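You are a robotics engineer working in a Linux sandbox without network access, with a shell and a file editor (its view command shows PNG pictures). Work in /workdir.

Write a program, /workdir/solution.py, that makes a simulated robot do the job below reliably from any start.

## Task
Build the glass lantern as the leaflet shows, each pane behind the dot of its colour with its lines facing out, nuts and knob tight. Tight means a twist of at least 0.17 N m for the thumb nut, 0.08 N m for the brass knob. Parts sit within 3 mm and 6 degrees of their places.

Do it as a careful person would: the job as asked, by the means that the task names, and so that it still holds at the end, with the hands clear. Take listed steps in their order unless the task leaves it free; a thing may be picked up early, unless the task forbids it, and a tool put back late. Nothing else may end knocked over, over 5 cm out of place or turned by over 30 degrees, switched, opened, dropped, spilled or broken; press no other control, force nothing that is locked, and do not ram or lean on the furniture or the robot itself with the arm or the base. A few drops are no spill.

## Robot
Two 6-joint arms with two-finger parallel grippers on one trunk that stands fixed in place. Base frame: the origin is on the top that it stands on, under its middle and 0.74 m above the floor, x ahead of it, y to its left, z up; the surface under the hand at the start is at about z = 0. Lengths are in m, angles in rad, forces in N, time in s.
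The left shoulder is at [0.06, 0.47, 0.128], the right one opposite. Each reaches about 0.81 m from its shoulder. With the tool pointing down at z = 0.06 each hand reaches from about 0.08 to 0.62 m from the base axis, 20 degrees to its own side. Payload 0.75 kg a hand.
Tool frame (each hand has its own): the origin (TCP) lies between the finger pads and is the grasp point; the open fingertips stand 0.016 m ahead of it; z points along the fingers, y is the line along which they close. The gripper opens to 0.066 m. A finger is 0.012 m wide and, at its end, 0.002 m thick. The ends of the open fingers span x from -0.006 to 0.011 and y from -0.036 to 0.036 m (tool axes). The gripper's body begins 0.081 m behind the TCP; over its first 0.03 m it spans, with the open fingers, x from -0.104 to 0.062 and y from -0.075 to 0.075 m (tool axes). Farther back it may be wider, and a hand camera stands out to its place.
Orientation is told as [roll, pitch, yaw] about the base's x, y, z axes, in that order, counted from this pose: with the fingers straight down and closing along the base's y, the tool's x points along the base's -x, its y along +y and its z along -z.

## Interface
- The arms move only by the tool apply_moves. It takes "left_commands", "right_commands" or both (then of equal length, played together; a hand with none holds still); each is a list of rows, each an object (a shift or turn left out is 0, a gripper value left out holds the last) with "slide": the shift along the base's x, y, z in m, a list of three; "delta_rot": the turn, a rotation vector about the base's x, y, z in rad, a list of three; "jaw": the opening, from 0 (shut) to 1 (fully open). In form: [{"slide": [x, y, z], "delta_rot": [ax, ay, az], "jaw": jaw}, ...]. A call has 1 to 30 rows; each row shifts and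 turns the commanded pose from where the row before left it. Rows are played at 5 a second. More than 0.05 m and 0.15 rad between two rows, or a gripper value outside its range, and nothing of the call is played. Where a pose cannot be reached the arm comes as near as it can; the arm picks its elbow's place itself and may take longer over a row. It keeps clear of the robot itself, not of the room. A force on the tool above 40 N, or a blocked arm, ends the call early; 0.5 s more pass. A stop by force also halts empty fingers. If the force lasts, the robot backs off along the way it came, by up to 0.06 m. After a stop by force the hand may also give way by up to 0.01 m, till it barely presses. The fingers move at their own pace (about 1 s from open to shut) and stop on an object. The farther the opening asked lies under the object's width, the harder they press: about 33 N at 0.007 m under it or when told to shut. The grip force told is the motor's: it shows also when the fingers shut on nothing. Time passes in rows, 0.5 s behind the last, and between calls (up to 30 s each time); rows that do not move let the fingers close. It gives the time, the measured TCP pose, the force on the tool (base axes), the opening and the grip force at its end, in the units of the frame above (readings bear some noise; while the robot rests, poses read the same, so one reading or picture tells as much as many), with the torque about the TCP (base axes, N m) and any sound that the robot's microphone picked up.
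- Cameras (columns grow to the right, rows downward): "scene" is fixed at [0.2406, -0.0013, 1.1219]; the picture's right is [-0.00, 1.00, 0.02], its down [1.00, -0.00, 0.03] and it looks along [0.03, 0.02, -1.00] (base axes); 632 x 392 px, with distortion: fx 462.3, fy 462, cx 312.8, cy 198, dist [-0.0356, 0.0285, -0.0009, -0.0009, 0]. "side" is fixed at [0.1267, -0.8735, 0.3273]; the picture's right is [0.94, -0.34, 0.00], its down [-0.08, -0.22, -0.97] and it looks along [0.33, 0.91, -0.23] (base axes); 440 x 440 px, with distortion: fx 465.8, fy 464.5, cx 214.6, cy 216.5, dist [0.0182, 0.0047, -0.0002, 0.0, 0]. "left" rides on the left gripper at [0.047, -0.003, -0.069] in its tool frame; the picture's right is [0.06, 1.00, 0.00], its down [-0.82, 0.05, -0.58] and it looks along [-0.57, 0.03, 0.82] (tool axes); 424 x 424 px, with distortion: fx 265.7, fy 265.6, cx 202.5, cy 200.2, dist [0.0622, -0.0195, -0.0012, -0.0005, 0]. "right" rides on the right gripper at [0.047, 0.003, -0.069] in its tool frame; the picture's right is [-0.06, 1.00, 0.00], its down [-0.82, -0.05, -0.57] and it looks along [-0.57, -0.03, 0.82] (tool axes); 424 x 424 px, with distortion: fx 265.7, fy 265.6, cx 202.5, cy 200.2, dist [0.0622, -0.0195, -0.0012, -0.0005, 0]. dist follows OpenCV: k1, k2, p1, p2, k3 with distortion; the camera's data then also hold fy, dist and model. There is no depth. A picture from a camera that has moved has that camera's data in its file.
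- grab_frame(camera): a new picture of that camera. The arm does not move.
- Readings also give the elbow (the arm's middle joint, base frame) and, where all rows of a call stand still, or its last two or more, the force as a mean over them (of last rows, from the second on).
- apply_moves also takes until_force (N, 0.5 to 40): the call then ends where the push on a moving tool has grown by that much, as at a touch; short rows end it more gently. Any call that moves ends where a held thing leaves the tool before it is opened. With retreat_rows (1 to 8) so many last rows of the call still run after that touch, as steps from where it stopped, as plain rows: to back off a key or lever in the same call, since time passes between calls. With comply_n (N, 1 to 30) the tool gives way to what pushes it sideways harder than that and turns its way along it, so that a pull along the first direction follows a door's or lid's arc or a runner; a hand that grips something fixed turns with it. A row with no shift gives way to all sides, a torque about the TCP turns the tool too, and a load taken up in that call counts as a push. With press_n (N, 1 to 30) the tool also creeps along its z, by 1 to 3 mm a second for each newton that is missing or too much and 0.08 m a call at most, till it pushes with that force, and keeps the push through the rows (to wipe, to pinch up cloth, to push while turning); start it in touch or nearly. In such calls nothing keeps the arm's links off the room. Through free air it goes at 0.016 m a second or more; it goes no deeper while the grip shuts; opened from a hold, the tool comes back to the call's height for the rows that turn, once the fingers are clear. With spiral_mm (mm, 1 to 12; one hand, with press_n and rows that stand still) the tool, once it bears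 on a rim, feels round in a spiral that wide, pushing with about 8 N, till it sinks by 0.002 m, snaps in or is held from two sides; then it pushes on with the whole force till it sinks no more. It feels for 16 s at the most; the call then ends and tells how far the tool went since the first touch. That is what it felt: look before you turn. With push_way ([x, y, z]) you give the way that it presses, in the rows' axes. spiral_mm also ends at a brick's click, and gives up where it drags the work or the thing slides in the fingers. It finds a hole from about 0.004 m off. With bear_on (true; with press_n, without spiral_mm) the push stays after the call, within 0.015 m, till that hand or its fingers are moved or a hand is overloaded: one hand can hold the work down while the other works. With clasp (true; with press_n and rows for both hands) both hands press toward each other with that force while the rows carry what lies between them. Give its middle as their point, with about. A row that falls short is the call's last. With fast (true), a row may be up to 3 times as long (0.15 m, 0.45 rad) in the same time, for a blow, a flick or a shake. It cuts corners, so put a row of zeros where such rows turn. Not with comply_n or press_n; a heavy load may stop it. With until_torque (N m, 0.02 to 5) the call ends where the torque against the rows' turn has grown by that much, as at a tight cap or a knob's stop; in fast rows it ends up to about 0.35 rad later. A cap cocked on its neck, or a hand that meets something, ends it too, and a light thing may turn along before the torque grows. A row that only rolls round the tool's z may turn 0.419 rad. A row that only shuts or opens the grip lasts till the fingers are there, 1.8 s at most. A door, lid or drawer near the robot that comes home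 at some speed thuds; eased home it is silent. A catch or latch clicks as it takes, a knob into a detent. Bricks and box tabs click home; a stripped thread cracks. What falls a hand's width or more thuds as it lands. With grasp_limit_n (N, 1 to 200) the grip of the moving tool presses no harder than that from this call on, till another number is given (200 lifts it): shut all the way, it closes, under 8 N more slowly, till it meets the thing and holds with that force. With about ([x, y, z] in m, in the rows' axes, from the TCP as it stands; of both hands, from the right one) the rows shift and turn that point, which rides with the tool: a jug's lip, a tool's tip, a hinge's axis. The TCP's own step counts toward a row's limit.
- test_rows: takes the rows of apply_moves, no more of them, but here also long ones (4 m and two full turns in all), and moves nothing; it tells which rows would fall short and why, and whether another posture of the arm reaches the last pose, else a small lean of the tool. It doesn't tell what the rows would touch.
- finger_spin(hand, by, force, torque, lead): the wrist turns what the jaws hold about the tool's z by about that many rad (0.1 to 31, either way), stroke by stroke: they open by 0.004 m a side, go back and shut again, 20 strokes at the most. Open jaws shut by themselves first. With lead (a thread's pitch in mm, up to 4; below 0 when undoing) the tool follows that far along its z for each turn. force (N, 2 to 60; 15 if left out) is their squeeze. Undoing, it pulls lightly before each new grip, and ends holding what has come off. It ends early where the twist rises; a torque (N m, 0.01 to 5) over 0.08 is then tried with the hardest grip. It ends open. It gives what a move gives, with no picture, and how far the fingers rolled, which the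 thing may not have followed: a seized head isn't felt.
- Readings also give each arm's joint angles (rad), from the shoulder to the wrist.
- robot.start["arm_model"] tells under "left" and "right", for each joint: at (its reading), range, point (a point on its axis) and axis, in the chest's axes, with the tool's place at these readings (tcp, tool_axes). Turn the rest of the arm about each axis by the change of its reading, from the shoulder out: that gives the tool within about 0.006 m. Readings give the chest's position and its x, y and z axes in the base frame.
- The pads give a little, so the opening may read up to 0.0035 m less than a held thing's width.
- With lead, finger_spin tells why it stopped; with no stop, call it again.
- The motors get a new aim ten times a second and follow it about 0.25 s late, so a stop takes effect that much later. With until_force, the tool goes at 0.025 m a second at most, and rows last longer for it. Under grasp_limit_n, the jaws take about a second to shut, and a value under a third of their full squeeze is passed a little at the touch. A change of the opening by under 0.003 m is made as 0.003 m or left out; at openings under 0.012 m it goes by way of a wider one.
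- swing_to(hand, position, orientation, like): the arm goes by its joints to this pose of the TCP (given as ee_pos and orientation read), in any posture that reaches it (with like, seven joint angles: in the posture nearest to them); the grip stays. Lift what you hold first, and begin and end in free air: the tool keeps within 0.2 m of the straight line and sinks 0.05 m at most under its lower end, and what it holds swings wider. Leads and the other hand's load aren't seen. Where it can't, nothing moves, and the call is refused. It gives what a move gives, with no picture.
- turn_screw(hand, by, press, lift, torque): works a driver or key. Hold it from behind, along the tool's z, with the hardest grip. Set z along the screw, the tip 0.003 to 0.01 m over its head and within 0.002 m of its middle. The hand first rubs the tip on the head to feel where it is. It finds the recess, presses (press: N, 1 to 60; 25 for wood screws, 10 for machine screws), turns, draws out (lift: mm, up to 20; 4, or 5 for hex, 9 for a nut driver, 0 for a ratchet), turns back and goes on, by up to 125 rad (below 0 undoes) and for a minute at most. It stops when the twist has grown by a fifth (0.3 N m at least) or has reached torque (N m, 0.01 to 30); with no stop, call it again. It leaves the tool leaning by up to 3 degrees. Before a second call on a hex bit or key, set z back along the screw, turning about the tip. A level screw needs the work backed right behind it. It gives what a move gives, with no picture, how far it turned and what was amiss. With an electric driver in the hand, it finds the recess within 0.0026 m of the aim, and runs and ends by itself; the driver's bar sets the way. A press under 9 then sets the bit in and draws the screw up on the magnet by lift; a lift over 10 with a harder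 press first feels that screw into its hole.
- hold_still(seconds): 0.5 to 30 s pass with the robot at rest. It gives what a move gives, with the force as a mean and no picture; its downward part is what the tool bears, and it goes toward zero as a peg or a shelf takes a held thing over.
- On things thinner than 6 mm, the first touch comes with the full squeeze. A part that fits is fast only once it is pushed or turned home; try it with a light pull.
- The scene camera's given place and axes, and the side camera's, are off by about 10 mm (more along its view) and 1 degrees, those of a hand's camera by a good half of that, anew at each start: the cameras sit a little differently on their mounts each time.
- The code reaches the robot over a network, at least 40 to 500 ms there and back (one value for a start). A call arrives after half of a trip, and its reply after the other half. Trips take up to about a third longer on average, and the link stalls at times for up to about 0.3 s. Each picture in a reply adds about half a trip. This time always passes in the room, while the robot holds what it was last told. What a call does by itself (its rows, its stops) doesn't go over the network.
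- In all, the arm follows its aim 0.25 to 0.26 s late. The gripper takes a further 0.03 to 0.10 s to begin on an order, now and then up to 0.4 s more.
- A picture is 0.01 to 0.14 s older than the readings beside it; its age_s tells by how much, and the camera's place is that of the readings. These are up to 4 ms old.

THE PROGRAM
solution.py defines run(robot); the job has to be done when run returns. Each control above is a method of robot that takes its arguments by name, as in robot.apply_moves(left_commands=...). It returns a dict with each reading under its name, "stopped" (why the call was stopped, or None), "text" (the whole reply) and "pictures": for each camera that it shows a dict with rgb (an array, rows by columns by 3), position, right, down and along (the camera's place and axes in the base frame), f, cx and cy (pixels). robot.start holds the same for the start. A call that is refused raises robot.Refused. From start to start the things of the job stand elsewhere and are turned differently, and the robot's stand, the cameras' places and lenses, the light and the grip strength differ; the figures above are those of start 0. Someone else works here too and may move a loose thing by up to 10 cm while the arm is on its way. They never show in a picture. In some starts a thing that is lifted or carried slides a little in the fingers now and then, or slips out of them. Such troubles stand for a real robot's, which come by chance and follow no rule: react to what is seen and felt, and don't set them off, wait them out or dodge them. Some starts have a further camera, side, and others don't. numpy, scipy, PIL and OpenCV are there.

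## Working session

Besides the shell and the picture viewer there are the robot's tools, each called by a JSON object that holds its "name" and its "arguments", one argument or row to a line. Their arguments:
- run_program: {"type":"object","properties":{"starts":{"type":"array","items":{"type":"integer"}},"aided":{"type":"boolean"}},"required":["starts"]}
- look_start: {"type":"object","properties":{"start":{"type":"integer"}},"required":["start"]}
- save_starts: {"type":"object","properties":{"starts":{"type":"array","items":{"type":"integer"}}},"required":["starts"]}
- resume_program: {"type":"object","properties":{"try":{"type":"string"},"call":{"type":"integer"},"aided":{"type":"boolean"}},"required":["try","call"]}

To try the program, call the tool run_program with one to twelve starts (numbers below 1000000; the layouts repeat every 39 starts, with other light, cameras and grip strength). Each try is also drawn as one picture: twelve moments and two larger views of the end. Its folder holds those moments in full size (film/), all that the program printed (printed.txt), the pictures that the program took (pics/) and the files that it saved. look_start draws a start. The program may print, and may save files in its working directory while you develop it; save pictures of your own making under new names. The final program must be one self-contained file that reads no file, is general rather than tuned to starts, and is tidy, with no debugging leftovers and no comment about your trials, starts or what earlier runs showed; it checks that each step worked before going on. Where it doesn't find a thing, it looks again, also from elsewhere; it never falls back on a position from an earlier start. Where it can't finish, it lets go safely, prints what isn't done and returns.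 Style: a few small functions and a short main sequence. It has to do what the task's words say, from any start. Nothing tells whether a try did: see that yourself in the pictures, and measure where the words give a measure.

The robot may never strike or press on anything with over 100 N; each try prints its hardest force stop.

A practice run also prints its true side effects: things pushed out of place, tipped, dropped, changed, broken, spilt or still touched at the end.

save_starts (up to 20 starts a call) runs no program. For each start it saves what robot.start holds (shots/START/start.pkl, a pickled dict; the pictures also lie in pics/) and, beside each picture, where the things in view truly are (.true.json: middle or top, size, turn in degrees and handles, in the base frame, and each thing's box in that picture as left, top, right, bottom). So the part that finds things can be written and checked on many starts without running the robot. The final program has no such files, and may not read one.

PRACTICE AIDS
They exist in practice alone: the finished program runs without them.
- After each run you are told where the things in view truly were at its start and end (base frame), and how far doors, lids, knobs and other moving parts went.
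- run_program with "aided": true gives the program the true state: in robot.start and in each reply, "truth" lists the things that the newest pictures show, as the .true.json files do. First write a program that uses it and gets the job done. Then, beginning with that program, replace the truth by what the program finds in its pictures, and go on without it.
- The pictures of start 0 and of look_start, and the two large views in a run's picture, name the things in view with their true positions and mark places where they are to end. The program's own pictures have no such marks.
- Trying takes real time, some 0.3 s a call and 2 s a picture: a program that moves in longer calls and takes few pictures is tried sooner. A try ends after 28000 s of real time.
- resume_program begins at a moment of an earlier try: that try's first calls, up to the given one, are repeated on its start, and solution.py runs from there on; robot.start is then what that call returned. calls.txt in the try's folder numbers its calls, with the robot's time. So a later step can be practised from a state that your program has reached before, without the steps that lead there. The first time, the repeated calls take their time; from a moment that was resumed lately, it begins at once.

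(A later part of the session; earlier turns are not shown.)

```bash
cd /workdir; ls; cat build.sh; wc -l src/*.py
```

```text
__pycache__
build.sh
dev
dryall.sh
final_036.py
pics
py
runs
shots
solution.py
src
src_026
src_028
src_029
src_030
src_032
src_034
src_035
src_036
src_ctx4
start0
tmp
tools.py
tools_edit.py
#!/bin/bash
# usage: build.sh [dev files...]   (no argument: the final program)
cd /workdir; cat src/*.py "$@" > solution.py; python3 -m py_compile solution.py && wc -l solution.py
   141 src/a_geometry.py
   206 src/b_arm.py
   204 src/c_vision.py
   130 src/d_shapes.py
    65 src/e_calibrate.py
   116 src/f_bench.py
   335 src/g_find.py
   324 src/h_handle.py
   151 src/i_base.py
   460 src/j_build.py
  2132 total
```

```bash
cd /workdir; cat dev/t3.py; cat dev/dev.py; cat dev/hooks.py
```

```text
ONCE = set()
def once(*key):
    new = key not in ONCE; ONCE.add(key); return new


def release(bench, arm, aside, height):
    print('%d SABOTAGE release' % CALLS[0], arm.held.seat.name, aside, height)
    hover(bench, arm); arm.go(over_seat(bench, arm, height + 0.02, aside), over_seat(bench, arm, height, aside), stride=0.01)
    arm.jaws(min(OPEN, arm.held.handling.clear + 0.004)); raise Trouble('let fall')


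_insert = insert
def insert(bench, arm):
    part = arm.held; name = part.seat.name; ahead = inv(locate(bench, part.seat))[:3, :3] @ arm.tcp[:3, 0] * [1, 1, 0]
    if name == 'cup' and once('cup 1'): release(bench, arm, 0.014 * ahead, 0.012)
    if name == 'cup' and once('cup 2'): release(bench, arm, -0.03 * ahead, 0.012)
    if name == 'top ring' and once('ring'): release(bench, arm, 0.007 * ahead, 0.02)
    if name == 'cap' and once('cap'): release(bench, arm, 0.022 * ahead, 0.012)
    if name == 'post 3' and once('post 3 a'): raise Trouble('pretended')
    if name == 'post 3' and once('post 3 b'):
        _insert(bench, arm); rise(arm, 0.012); arm.go(turned_about(arm.tcp, part.pose[:3, 3], 0.9 * Z), learn=0); sink(arm, 0.008)
        print('%d SABOTAGE left on rod, turned' % CALLS[0]); arm.jaws(0.038); raise Trouble('left on the rod')
    if name == 'post 5' and (once('post 5 a') or once('post 5 b')): raise Trouble('pretended')
    _insert(bench, arm)


_fetch = fetch
def fetch(bench, seat):
    if seat.name == 'post 2' and once('yaw'):
        print('%d SABOTAGE wrong yaw' % CALLS[0])
        for p in bench.loose('post'): p.pose = p.pose @ upright(0 * Z, -0.93)
    return _fetch(bench, seat)


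_install = install
def install(bench, seat):
    if seat.kind in ('pane', 'nut', 'knob'): return
    _install(bench, seat)


import sys as _sys
SKIP = globals().get('SKIP', ())
_O = {k: globals()[k] for k in 'run snap refit line_up plan spot_base read_table roll tighten find_lantern lane_for install shift_part study_base see_seated leave recover close_in adjust post_watcher lines_on match'.split()}


def err(G, T):
    return (np.r_[T[:3, 3] - G[:3, 3], six_of(T @ inv(G))[3:]] * MM).round(1)


def force(a):
    return np.round(a.reply[a.side + '_ft_force'], 1)


def snap(arm):
    v = _O['snap'](arm); note('view', tag=_sys._getframe(1).f_code.co_name, side=arm.side, q=arm.q, pose=v.pose, tcp=arm.tcp, opening=arm.opening); v.entry = LOG[-1]
    return v


def caller(n=2):
    f = _sys._getframe(n)
    while f.f_code.co_name in ('see_seated', 'is_seated', 'see_offset', '<lambda>', 'match'): f = f.f_back
    return f.f_code.co_name


def refit(bench, views, part, *a, **k):
    T, share = _O['refit'](bench, views, part, *a, **k); tag = _sys._getframe(1).f_code.co_name[4:] + '/' + caller(3)
    n = [len(outline_in(view, part.shape, T, solids_of(p for p in bench.parts if p is not part))[0]) for view in views]
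    note('fit', tag=tag, what=part.kind, T0=part.pose, T=T, share=share, n=n, view=views[0].entry, args=a, parts=[(p.kind, p.pose) for p in bench.parts if p is not part])
    print('  %d fit %s %s %.2f n%s' % (CALLS[0], tag, part.kind, share, n), *err(part.pose, T))
    return T, share


def adjust(views, parts, *a, **k):
    hits, H = _O['adjust'](views, parts, *a, **k); LAST[:] = hits
    return hits, H
LAST = []


def match(bench, views, body):
    part = body.things[0]; T0, B0, W0 = part.pose, bench.base.pose, views[1].pose; before = [(p.kind, p.pose, p.seated) for p in bench.parts]
    try: return _O['match'](bench, views, body)
    finally:
        S = locate(bench, part.seat); s, t = offset_of(part, S); hits = np.concatenate(LAST[1:]); M = upright(carry(S, part.seat.entry * Z))
        note('match', tag=caller(), what=part.kind, name=part.seat.name, index=bench.parts.index(part), before=before, after=[(p.kind, p.pose, p.seated) for p in bench.parts], W0=W0, body=body[1:], seat=S, entry=part.seat.entry,
             views=[v.entry for v in views], poses=[v.pose for v in views], blinds=[[b.planes for b in v.blinds] for v in views], share=share_of(LAST[0]), lshare=share_of(hits))
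        print('  %d M %s %.2f/%d L %.2f/%d' % (CALLS[0], caller(), share_of(LAST[0]), len(LAST[0]), share_of(hits), len(hits)), 'off', *(s * 1e3).round(1), '%.1f' % np.degrees(t), 'tilt', *err(S, part.pose)[3:5],
              '| part', *err(T0, part.pose)[:3], '| base', *err(B0, bench.base.pose)[[0, 1, 2, 5]], '| cam', *err(M, views[1].pose @ inv(W0) @ M)[:3])


def post_watcher(bench, arm, part):
    t = time.time(); _O['post_watcher'](bench, arm, part); w = bench.watcher; d = carry(locate(bench, part.seat), part.seat.entry * Z) - (w.tcp @ w.mount)[:3, 3]
    print('  %d WATCH %s d %.3f dip %.2f skew %.2f along %.2f lean %.2f' % (CALLS[0], w.side, norm(d), -np.arcsin(d[2] / norm(d)), wrap(bearing(d) - w.radial(part.pose[:3, 3])), heading(bearing(d)) @ arm.tcp[:3, 0], norm(lean_of(w.tcp))), '(%.1fs)' % (time.time() - t))


_feel = feel_down
def feel_down(arm, seat):
    ok = _feel(arm, seat); print('  %d FEEL' % CALLS[0], ok, *err(seat, arm.held.pose), force(arm)); return ok


def lines_on(view, T):
    m = _O['lines_on'](view, T); print('  %d LINES %.3f facing %.0f' % (CALLS[0], m, np.degrees(bearing(T[:3, 1])))); note('lines', view=view.entry, T=T, mark=m)
    return m


def spot_base(view, guess):
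    T, share, H = _O['spot_base'](view, guess); print('  %d spot %.2f' % (CALLS[0], share), *err(guess, T), 'at', T[:2, 3].round(3))
    note('fit', tag='spot', what='base', T0=guess, T=T, share=share, n=0, view=view.entry, parts=[])
    return T, share, H


def study_base(bench):
    _O['study_base'](bench); print('%d STUDIED' % CALLS[0], bench.base.pose[:2, 3], '%.0f' % np.degrees(bearing(bench.base.pose[:3, 0])), bench.dots)
    note('cal', cal=[(a.offsets, a.mount, a.bracket) for a in bench.arms], base=bench.base.pose)


def read_table(bench, survey):
    t = time.time()
    note('survey', views=[v.entry for v in survey.views], seated=[(p.kind, p.pose, p.colour) for p in bench.parts if p.seated]); e = LOG[-1]
    _O['read_table'](bench, survey)
    e['found'] = [(p.kind, p.pose, p.colour) for p in bench.parts if not p.seated]
    print('%d STOCK' % CALLS[0], {k: len(bench.loose(k)) + len(bench.seated(k)) - l.count for k, l in LOOKS.items() if len(bench.loose(k)) + len(bench.seated(k)) != l.count} or 'complete', '%.0fs' % (time.time() - t),
          *['%s(%d,%d,%d)' % (p.kind + 'L' * int(p.lying), *p.pose[:3, 3] * 1e3) for p in bench.parts if not p.seated and p.kind not in ('post', 'pane')])


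def line_up(bench, arm, probe):
    h = _O['line_up'](bench, arm, probe); seat = arm.held.seat; S = locate(bench, seat); s, t = offset_of(arm.held, S)
    print('  %d LINED probe' % CALLS[0], probe[:2].round(1), 'off', ((s - Z * seat.entry) * 1e3).round(2), 'turn %.1f' % np.degrees(t), 'tilt', err(S, arm.held.pose)[3:5], force(arm))
    return h


def plan(bench, part, *a):
    t = time.time(); w = _O['plan'](bench, part, *a)
    if w.arm: print('  %d plan %s %s %s cost %.2f lean %.2f q5 %.2f -> %.2f  (%.1fs)' % (CALLS[0], part.kind, part.colour or '', w.arm.side, w.cost, w.hold[2, 0], w.arm.joints(part.pose @ w.hold)[5], w.arm.joints(w.seat @ w.hold)[5], time.time() - t))
    else: print('  %d plan none' % CALLS[0], part.kind)
    return w


def roll(arm, angle, push, **k):
    q, T = arm.q, arm.tcp; ok = _O['roll'](arm, angle, push, **k)
    if angle: print('  %d roll %.2f did %.2f' % (CALLS[0], angle, arm.q[5] - q[5]), 'moved', ((arm.tcp - T)[:3, 3] * 1e3).round(1), 'torque %.2f' % arm.reply[arm.side + '_wrist_torque'][2], force(arm), arm.opening)
    return ok


def tighten(arm, stroke, thread):
    c, T, q0, ok = CALLS[0], arm.tcp, arm.q[5], None
    try: ok = _O['tighten'](arm, stroke, thread); return ok
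    finally: print('  %d TIGHT' % CALLS[0], ok, 'push %.0f did %.2f/%.2f' % (thread.push, arm.q[5] - q0, stroke), 'moved', *((arm.tcp - T)[:3, 3] * 1e3).round(1), 'w %.1f' % (arm.opening * 1e3), 'M', *['%.0f' % (100 * q[arm.side + '_wrist_torque'][2]) for n, _, _, q in REPLIES[c + 1:]])


def find_lantern(bench, survey):
    T = bench.base.pose; t = time.time(); _O['find_lantern'](bench, survey); print('  %d LANTERN' % CALLS[0], *err(T, bench.base.pose), '%.0fs' % (time.time() - t))


def close_in(bench, arm, part, hold, *a):
    try: _O['close_in'](bench, arm, part, hold, *a)
    finally: print('  %d grip %s opening %.4f' % (CALLS[0], part.kind, arm.opening), 'off', *err(np.eye(4), inv(part.pose @ hold) @ arm.tcp)[:3], 'h %.1f' % (offset_of(part, locate(bench, part.seat))[0][2] * 1e3) if part.seated else '')


def see_seated(bench, arm, part):
    share = _O['see_seated'](bench, arm, part)
    if _sys._getframe(2).f_code.co_name == 'leave':
        s, t = offset_of(part, locate(bench, part.seat)); print('%d RESULT' % CALLS[0], part.seat.name, (s * 1e3).round(1), '%.1f deg, share %.2f' % (np.degrees(t), share))
    return share


def lane_for(bench):
    l = _O['lane_for'](bench); print('%d LANE' % CALLS[0], l[0, :2].round(3), l[10, :2].round(3), l[-1, :2].round(3), 'over %.3f -> %.3f' % (overreach(bench, l[0]), overreach(bench, l[-1])), 'room %.3f' % (bench.room(l, *[p for p in bench.parts if p.pose[2, 3] < .006]).min() - BASE_RADIUS))
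    return l


def shift_part(bench, way):
    part = way.part; p = part.pose[:2, 3].copy(); _O['shift_part'](bench, way); print('%d SHIFTED' % CALLS[0], part.kind, 'lying' * int(part.lying), p.round(3), part.pose[:2, 3].round(3))


_settle = settle
def settle(bench, arm, part):
    print('%d SETTLE' % CALLS[0], part.seat.name); _settle(bench, arm, part)


def install(bench, seat):
    if seat.kind in SKIP: return
    print('%d ----' % CALLS[0], seat.name); _O['install'](bench, seat)


def recover(bench, *a):
    print('%d RECOVER' % CALLS[0]); _O['recover'](bench, *a)


def run(robot):
    robot = Proxy(robot)
    try: _O['run'](robot)
    except Exception: traceback.print_exc(file=_sys.stdout, limit=-4)
    dump(robot)
    print('%d END' % CALLS[0], ' ' * 1500)


# ================================================================ DEV
import pickle, base64, traceback, time, copy, zlib
np.set_printoptions(precision=4, suppress=True, linewidth=170)
LOG = []; REPLIES = []; CALLS = [0]
MM = np.array([1e3, 1e3, 1e3, 57.3, 57.3, 57.3])


class Proxy:
    def __init__(s, robot):
        s._r = robot; s.start = robot.start; s.Refused = robot.Refused

    def __getattr__(s, name):
        if name.startswith('__'): raise AttributeError(name)
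        f = getattr(s._r, name)

        def call(**kw):
            r = f(**kw); CALLS[0] += 1
            q = dict(r); q['pictures'] = {k: dict(p, rgb=cv2.imencode('.png', p['rgb'])[1]) for k, p in (r.get('pictures') or {}).items()}
            with open('replies.pkl', 'ab') as file: pickle.dump((CALLS[0], name, kw, q), file)
            REPLIES.append((CALLS[0], name, kw, dict(q, pictures={})))
            if r.get('stopped'): print('  [%d] STOP' % CALLS[0], name, r['stopped'])
            return r
        return call


def note(kind, **kw):
    LOG.append(dict(kind=kind, call=CALLS[0], **kw))


def dump(robot):
    pickle.dump(dict(log=LOG, replies=REPLIES, start=dict(robot.start)), open('log.pkl', 'wb'))


def truth(robot, word):
    return [(np.array(t['centre']), np.radians(t['yaw']), t['name']) for t in robot.start['truth'] if word in t['name']]


class _P(pickle.Pickler):
    def persistent_id(s, o):
        if isinstance(o, Proxy): return 'robot'
        if isinstance(o, type) and o.__name__ in ('Arm', 'Part', 'View', 'Bench', 'Solid', 'Shape') and globals().get(o.__name__) is o: return 'class ' + o.__name__
        if isinstance(o, np.ndarray) and o.size > 20000: return 'none'
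        return None


def checkpoint(name, state):
    import io
    f = io.BytesIO(); _P(f).dump(state); note('checkpoint', name=name, blob=zlib.compress(f.getvalue()))
    print('== checkpoint', name, 'call', CALLS[0])


def restore(robot, blob):
    import io
    u = pickle.Unpickler(io.BytesIO(zlib.decompress(blob)))
    u.persistent_load = lambda k: robot if k == 'robot' else None if k == 'none' else globals()[k[6:]]
    return u.load()
```

```bash
cd /workdir; cp -r src src_037; cat src/a_geometry.py src/b_arm.py
```

```text
"""Builds the glass lantern with two arms, guided by 3-D outline models fitted to the pictures.

Poses are 4 x 4 matrices in the base frame. A part's own origin is the middle of its underside.
"""
import collections
import copy
import functools
import itertools

import cv2
import numpy as np
from numpy.linalg import inv, norm
from scipy import ndimage
from scipy.optimize import least_squares, linear_sum_assignment
from scipy.spatial import ConvexHull
from scipy.spatial.transform import Rotation

X, Y, Z = np.eye(3)
DOWN = np.diag([-1.0, 1.0, -1.0])
SIXTH = np.pi / 3


class Trouble(Exception):
    """A step did not work out."""


# ---------------------------------------------------------------- geometry

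def rot(vector):
    return cv2.Rodrigues(np.array(vector, float))[0]


def pose(position=(0, 0, 0), axes=np.eye(3)):
    T = np.eye(4)
    T[:3, :3], T[:3, 3] = axes, position
    return T


def motion(six):
    return pose(six[:3], rot(six[3:]))


def six_of(T):
    return np.r_[T[:3, 3], Rotation.from_matrix(T[:3, :3]).as_rotvec()]


def upright(position, yaw=0.0):
    return pose(position, rot(Z * yaw))


def lifted(T, height):
    return pose(Z * height) @ T


def turned_about(T, pivot, vector):
    return pose(pivot, rot(vector)) @ pose(-pivot) @ T


def carry(T, points):
    return points @ T[:3, :3].T + T[:3, 3]


def heading(angle):
    return np.stack([np.cos(angle), np.sin(angle), np.zeros_like(angle)], -1)


def bearing(vector):
    return np.arctan2(vector[1], vector[0])


def wrap(angle, period=2 * np.pi):
    return (angle + period / 2) % period - period / 2


def apart(A, B):
    """Level distance between the origins of two poses."""
    return norm(A[:2, 3] - B[:2, 3])


def tool_axes(azimuth, lean=np.zeros(3)):
    """Fingers down and the camera facing the azimuth, then tipped by the level rotation vector lean."""
    return rot(lean) @ rot(Z * azimuth) @ DOWN


def tipping(towards, angle):
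    """The lean that points the fingers by an angle towards an azimuth."""
    return angle * heading(towards - np.pi / 2)


def lean_of(T):
    axis = np.cross(-Z, T[:3, 2])
    return axis * np.arctan2(norm(axis), -T[2, 2]) / max(norm(axis), 1e-12)


class Solid:
    """A convex body, kept as its bounding planes and as points along its edges."""

    def __init__(self, corners):
        corners = np.array(corners, float)
        hull = ConvexHull(corners)
        self.planes = hull.equations[np.unique(hull.equations.round(6), axis=0, return_index=True)[1]]
        touches = np.abs(corners @ self.planes[:, :3].T + self.planes[:, 3]) < 1e-6
        points = np.vstack([np.linspace(corners[i], corners[j], 2 + int(norm(corners[i] - corners[j]) / 0.01))
                            for i, j in itertools.combinations(hull.vertices, 2)
                            if (touches[i] & touches[j]).sum() > 1])
        self.points = points[np.unique((points / 0.006).round(), axis=0, return_index=True)[1]]
        self.middle = corners.mean(0)
        self.radius = norm(corners - self.middle, axis=1).max()

    def at(self, T):
        moved = copy.copy(self)
        moved.planes, moved.points, moved.middle = self.planes @ inv(T), carry(T, self.points), carry(T, self.middle)
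        return moved

    def distance(self, points):
        return (points @ self.planes[:, :3].T + self.planes[:, 3]).max(-1)

    def hides(self, points, eye, margin):
        """Which of the points lie behind the body, grown by the margin, as seen from the eye."""
        outside = points @ self.planes[:, :3].T + self.planes[:, 3] - margin
        rate = (eye - points) @ self.planes[:, :3].T
        crossing = -outside / np.where(rate == 0, 1e-12, rate)
        return np.where(rate < 0, crossing, 0).max(1).clip(0) < np.where(rate < 0, 1, crossing).min(1).clip(None, 1)


def box(xs, ys, zs):
    return Solid(list(itertools.product(xs, ys, zs)))


def lathe(profile, at=np.zeros(3), sides=12):
    """A convex body of revolution from (radius, height) pairs."""
    around = heading(np.arange(sides) * 2 * np.pi / sides)
    return Solid(np.vstack([at + r * around + z * Z for r, z in profile]))


def gap(bodies, obstacles, enough=0.03):
    """The least distance between two lists of solids, as far as it is less than enough."""
    for a, b in itertools.product(bodies, obstacles):
        if b.distance(a.middle) - a.radius < enough and a.distance(b.middle) - b.radius < enough:
            enough = min(enough, a.distance(b.points).min(), b.distance(a.points).min())
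    return enough


# ---------------------------------------------------------------- the arms

JOINT_LOW = np.array([-3.0, -1.5, 0.2, -2.8, 0.3, -3.02])
JOINT_HIGH = np.array([3.0, 1.36, 2.8, 2.8, 2.12, 3.02])
WRIST_REACH = 0.595
OPEN = 0.066
FINGER = Solid([(x * half, y, z) for half, ys, z in [(0.0065, (0, 0.002), 0.016), (0.03, (0.002, 0.025), -0.048),
                                                     (0.022, (0.002, 0.028), -0.081)] for x in (-1, 1) for y in ys])
HAND = [box((-0.033, 0.033), (-0.078, 0.078), (-0.112, -0.081)),
        box((-0.045, 0.045), (-0.05, 0.05), (-0.24, -0.112)),
        box((0.03, 0.063), (-0.013, 0.013), (-0.11, -0.066)),
        box((-0.105, -0.03), (-0.025, 0.025), (-0.15, -0.09))]
HAND_POINTS = np.vstack([FINGER.points * [side, side, 1] + side * 0.03 * Y for side in (1, -1)] + [part.points for part in HAND])


def fingers(T, opening):
    return [FINGER.at(T @ pose(side * opening / 2 * Y, np.diag([side, side, 1]))) for side in (1, -1)]


def hand(T, opening):
    return fingers(T, opening) + [solid.at(T) for solid in HAND]


def friction(q):
    """The middle and the half width of the band within which a joint does not follow its command."""
    forearm = np.sin(q[1] + q[2])
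    load = np.sin(q[1]) + forearm
    return (np.array([0, 3.8 * forearm - 18 * load, -6.8 * forearm, 0, 0, 0]) / 1000,
            np.array([2.2, 4.3 + 10.5 * load, 8.5, 1.7, 4.5, 2]) / 1000)


def give(q):
    """How far the commands must lie beyond the joints for each newton that the upright tool pushes down with."""
    forearm = np.sin(q[1] + q[2])
    return np.array([0, np.sin(q[1]) + forearm, forearm, 0, 0, 0]) * 0.0023


def rows_between(A, B):
    slide, turn = B[:3, 3] - A[:3, 3], six_of(B @ inv(A))[3:]
    count = 1 + int(max(norm(slide) / 0.048, norm(turn) / 0.145))
    return [{"slide": list(slide / count), "delta_rot": list(turn / count)} for _ in range(count)]


class Arm:
    """One arm, moved in true poses: its joint offsets and its friction are made up for here."""

    def __init__(self, robot, side):
        self.robot, self.side = robot, side
        model = robot.start["arm_model"][side]
        chain = np.vstack([np.array(model["point"])[[1, 3, 5]], model["tcp"]])
        self.shoulder = chain[0] + robot.start["chest position"]
        self.links = norm(np.diff(chain, axis=0), axis=1)
        self.feet = [lathe([(0.117, 0), (0.117, 0.07), (0.09, 0.095)], self.shoulder * [1, 1, 0], 24),
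                     lathe([(0.058, 0), (0.058, 0.075)], sides=24)]
        self.offsets, self.shift = np.zeros(6), np.zeros(3)
        self.sightings = []
        self.held = None
        self.grip = None
        self.read(robot.start)
        self.bracket = inv(self.tcp) @ camera_pose(robot.start["pictures"][side])
        self.mount = self.bracket
        self.aim = self.resting_aim

    def forward(self, q):
        T = pose(self.shoulder, rot(Z * q[0]) @ rot(Y * q[1])) @ pose(Z * self.links[0], rot(Y * q[2]))
        return T @ pose(Z * self.links[1], rot(Z * q[3]) @ rot(Y * q[4])) @ pose(Z * self.links[2], rot(Z * q[5]))

    def wrist(self, T):
        return T[:3, 3] - self.links[2] * T[:3, 2] - self.shoulder

    def joints(self, T):
        wrist, (upper, fore, _) = self.wrist(T), self.links
        elbow = np.arccos(np.clip((wrist @ wrist - upper ** 2 - fore ** 2) / (2 * upper * fore), -1, 1))
        pitch = np.arctan2(norm(wrist[:2]), wrist[2]) - np.arctan2(fore * np.sin(elbow), upper + fore * np.cos(elbow))
        M = (rot(Z * bearing(wrist)) @ rot(Y * (pitch + elbow))).T @ T[:3, :3]
        return np.array([bearing(wrist), pitch, elbow, np.arctan2(M[1, 2], M[0, 2]),
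                         np.arccos(np.clip(M[2, 2], -1, 1)), np.arctan2(M[2, 1], -M[2, 0])])

    def readings_for(self, T):
        return wrap(self.joints(T) - self.offsets)

    def reaches(self, T):
        """Whether the joints allow a pose, and the robot does not take it to be too near the arm's foot or the trunk's."""
        q = self.readings_for(T)
        for foot in self.feet:
            if foot.distance(T[:3, 3]) < 0.1 and foot.distance(carry(self.forward(q), HAND_POINTS)).min() < 0:
                return False
        return norm(self.wrist(T)) < WRIST_REACH + 0.001 and (JOINT_LOW < q).all() and (q < JOINT_HIGH).all()

    def within_reach(self, T, pivot=None):
        """The pose, tipped about the pivot just as far as the arm's length and the bend of its wrist need."""
        pivot = T[:3, 3] if pivot is None else pivot
        for _ in range(40):
            wrist = self.wrist(T)
            excess = norm(wrist) - WRIST_REACH
            if excess > 1e-4:
                gain = np.cross(wrist / norm(wrist), wrist + self.shoulder - pivot) * [1, 1, 0]
                T = turned_about(T, pivot, gain / norm(gain) * min(0.05, excess / norm(gain)))
                continue
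            q = self.joints(T)
            overbent = q[4] - self.offsets[4] - JOINT_HIGH[4]
            if overbent < 0:
                break
            T = turned_about(T, pivot, T[:3, :3] @ rot(-q[5] * Z) @ Y * -min(0.05, overbent + 0.002))
        return T

    def span(self, points):
        """The level distance from the shoulder."""
        return norm((points - self.shoulder)[..., :2], axis=-1)

    def radial(self, position):
        return bearing(position - self.shoulder)

    @property
    def tcp(self):
        return self.forward(self.q + self.offsets)

    @property
    def resting_aim(self):
        """About where the robot itself sets the joints' commands, at the start and after a stop."""
        return self.q + 1.2 * friction(self.q)[0]

    def read(self, reply):
        axes = Rotation.from_euler("xyz", reply[self.side + "_orientation"]).as_matrix() @ DOWN
        self.reading = pose(reply[self.side + "_ee_pos"], axes)
        self.q = self.joints(pose(self.shift) @ self.reading)
        self.opening = reply[self.side + "_gripper_width"]
        self.reply = reply
        self.carry_along()

    def carry_along(self):
        if self.held:
            self.held.pose = self.tcp @ self.grip

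    def attitude(self, T):
        """A pose as position, lean and an azimuth that counts whole turns the way the wrist joint does."""
        lean, q = lean_of(T), self.readings_for(T)
        azimuth = bearing((rot(-lean) @ T[:3, :3] @ DOWN)[:, 0])
        return np.r_[T[:3, 3], lean, q[0] - q[5] + wrap(azimuth - q[0] + q[5])]

    def line(self, A, B, stride=0.035):
        """Evenly spaced poses from A (left out) to B."""
        a, b = self.attitude(A), self.attitude(B)
        count = 1 + int(max(norm((b - a)[:3]) / stride, norm((b - a)[3:]) / 0.12))
        return [self.within_reach(pose(s[:3], tool_axes(s[6], s[3:6]))) for s in np.linspace(a, b, count + 1)[1:]]

    def command(self, rows, **options):
        try:
            self.read(self.robot.apply_moves(**{self.side + "_commands": rows}, **options))
        except self.robot.Refused as refusal:
            self.aim = self.resting_aim
            raise Trouble(refusal) from refusal
        if self.reply["stopped"] or "out of reach" in self.reply["text"]:
            self.aim = self.resting_aim
            return False
        return True

    def play(self, aims, opening=None, pause=1, **options):
        """Takes the joints' commands through the aims; tells whether nothing stopped it."""
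        rows = []
        for aim in aims:
            rows += rows_between(self.forward(self.aim), self.forward(aim))
            self.aim = aim
        rows += [{"slide": [0, 0, 0]} for _ in range(pause)]
        if opening is not None:
            rows[0]["jaw"] = opening / OPEN
        return all(self.command(rows[first:first + 30], **options) for first in range(0, len(rows), 30))

    def follow(self, path, opening=None, learn=0.3):
        """Moves through the poses, and learns this share of what the arm is left off the last one."""
        aims, q = [], self.q
        for T in path:
            goal = self.readings_for(T)
            sag, band = friction(goal)
            aims.append(goal + sag + np.clip(20 * (goal - q), -band, band))
            q = (q + goal) / 2
        if not self.play(aims, opening):
            raise Trouble(self.reply["stopped"] or "the %s arm does not get there" % self.side)
        self.aim = self.aim - learn * (goal - self.q)

    def go(self, *goals, stride=0.035, **options):
        """Moves in straight lines through the goals, easing into the last."""
        path = [self.tcp]
        for goal in goals:
            path += self.line(path[-1], goal, stride)
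        a, b = self.attitude(path[-2]), self.attitude(path[-1])
        if norm(a - b) > 0.008:
            path[-1:-1] = [pose(s[:3], tool_axes(s[6], s[3:6])) for s in (b + 0.4 * (a - b), b + 0.1 * (a - b))]
        self.follow(path[1:], **options)

    def alight(self, T):
        """Comes down on a pose from above, the last of the way by what the readings show to be left."""
        self.go(*[self.within_reach(lifted(T, height)) for height in (0.01, 0.0025)], stride=0.01)
        for _ in range(5):
            if (self.tcp - T)[2, 3] < 0.0009 or not self.play([self.aim + 0.8 * (self.readings_for(T) - self.q)]):
                break

    def relax(self):
        """Takes back any push, by commanding the pose that the arm is in."""
        self.play([self.q + friction(self.q)[0]])

    def jaws(self, opening, force=None):
        limit = {} if force is None else {"grasp_limit_n": force}
        self.command([{"jaw": opening / OPEN}], **limit)
```

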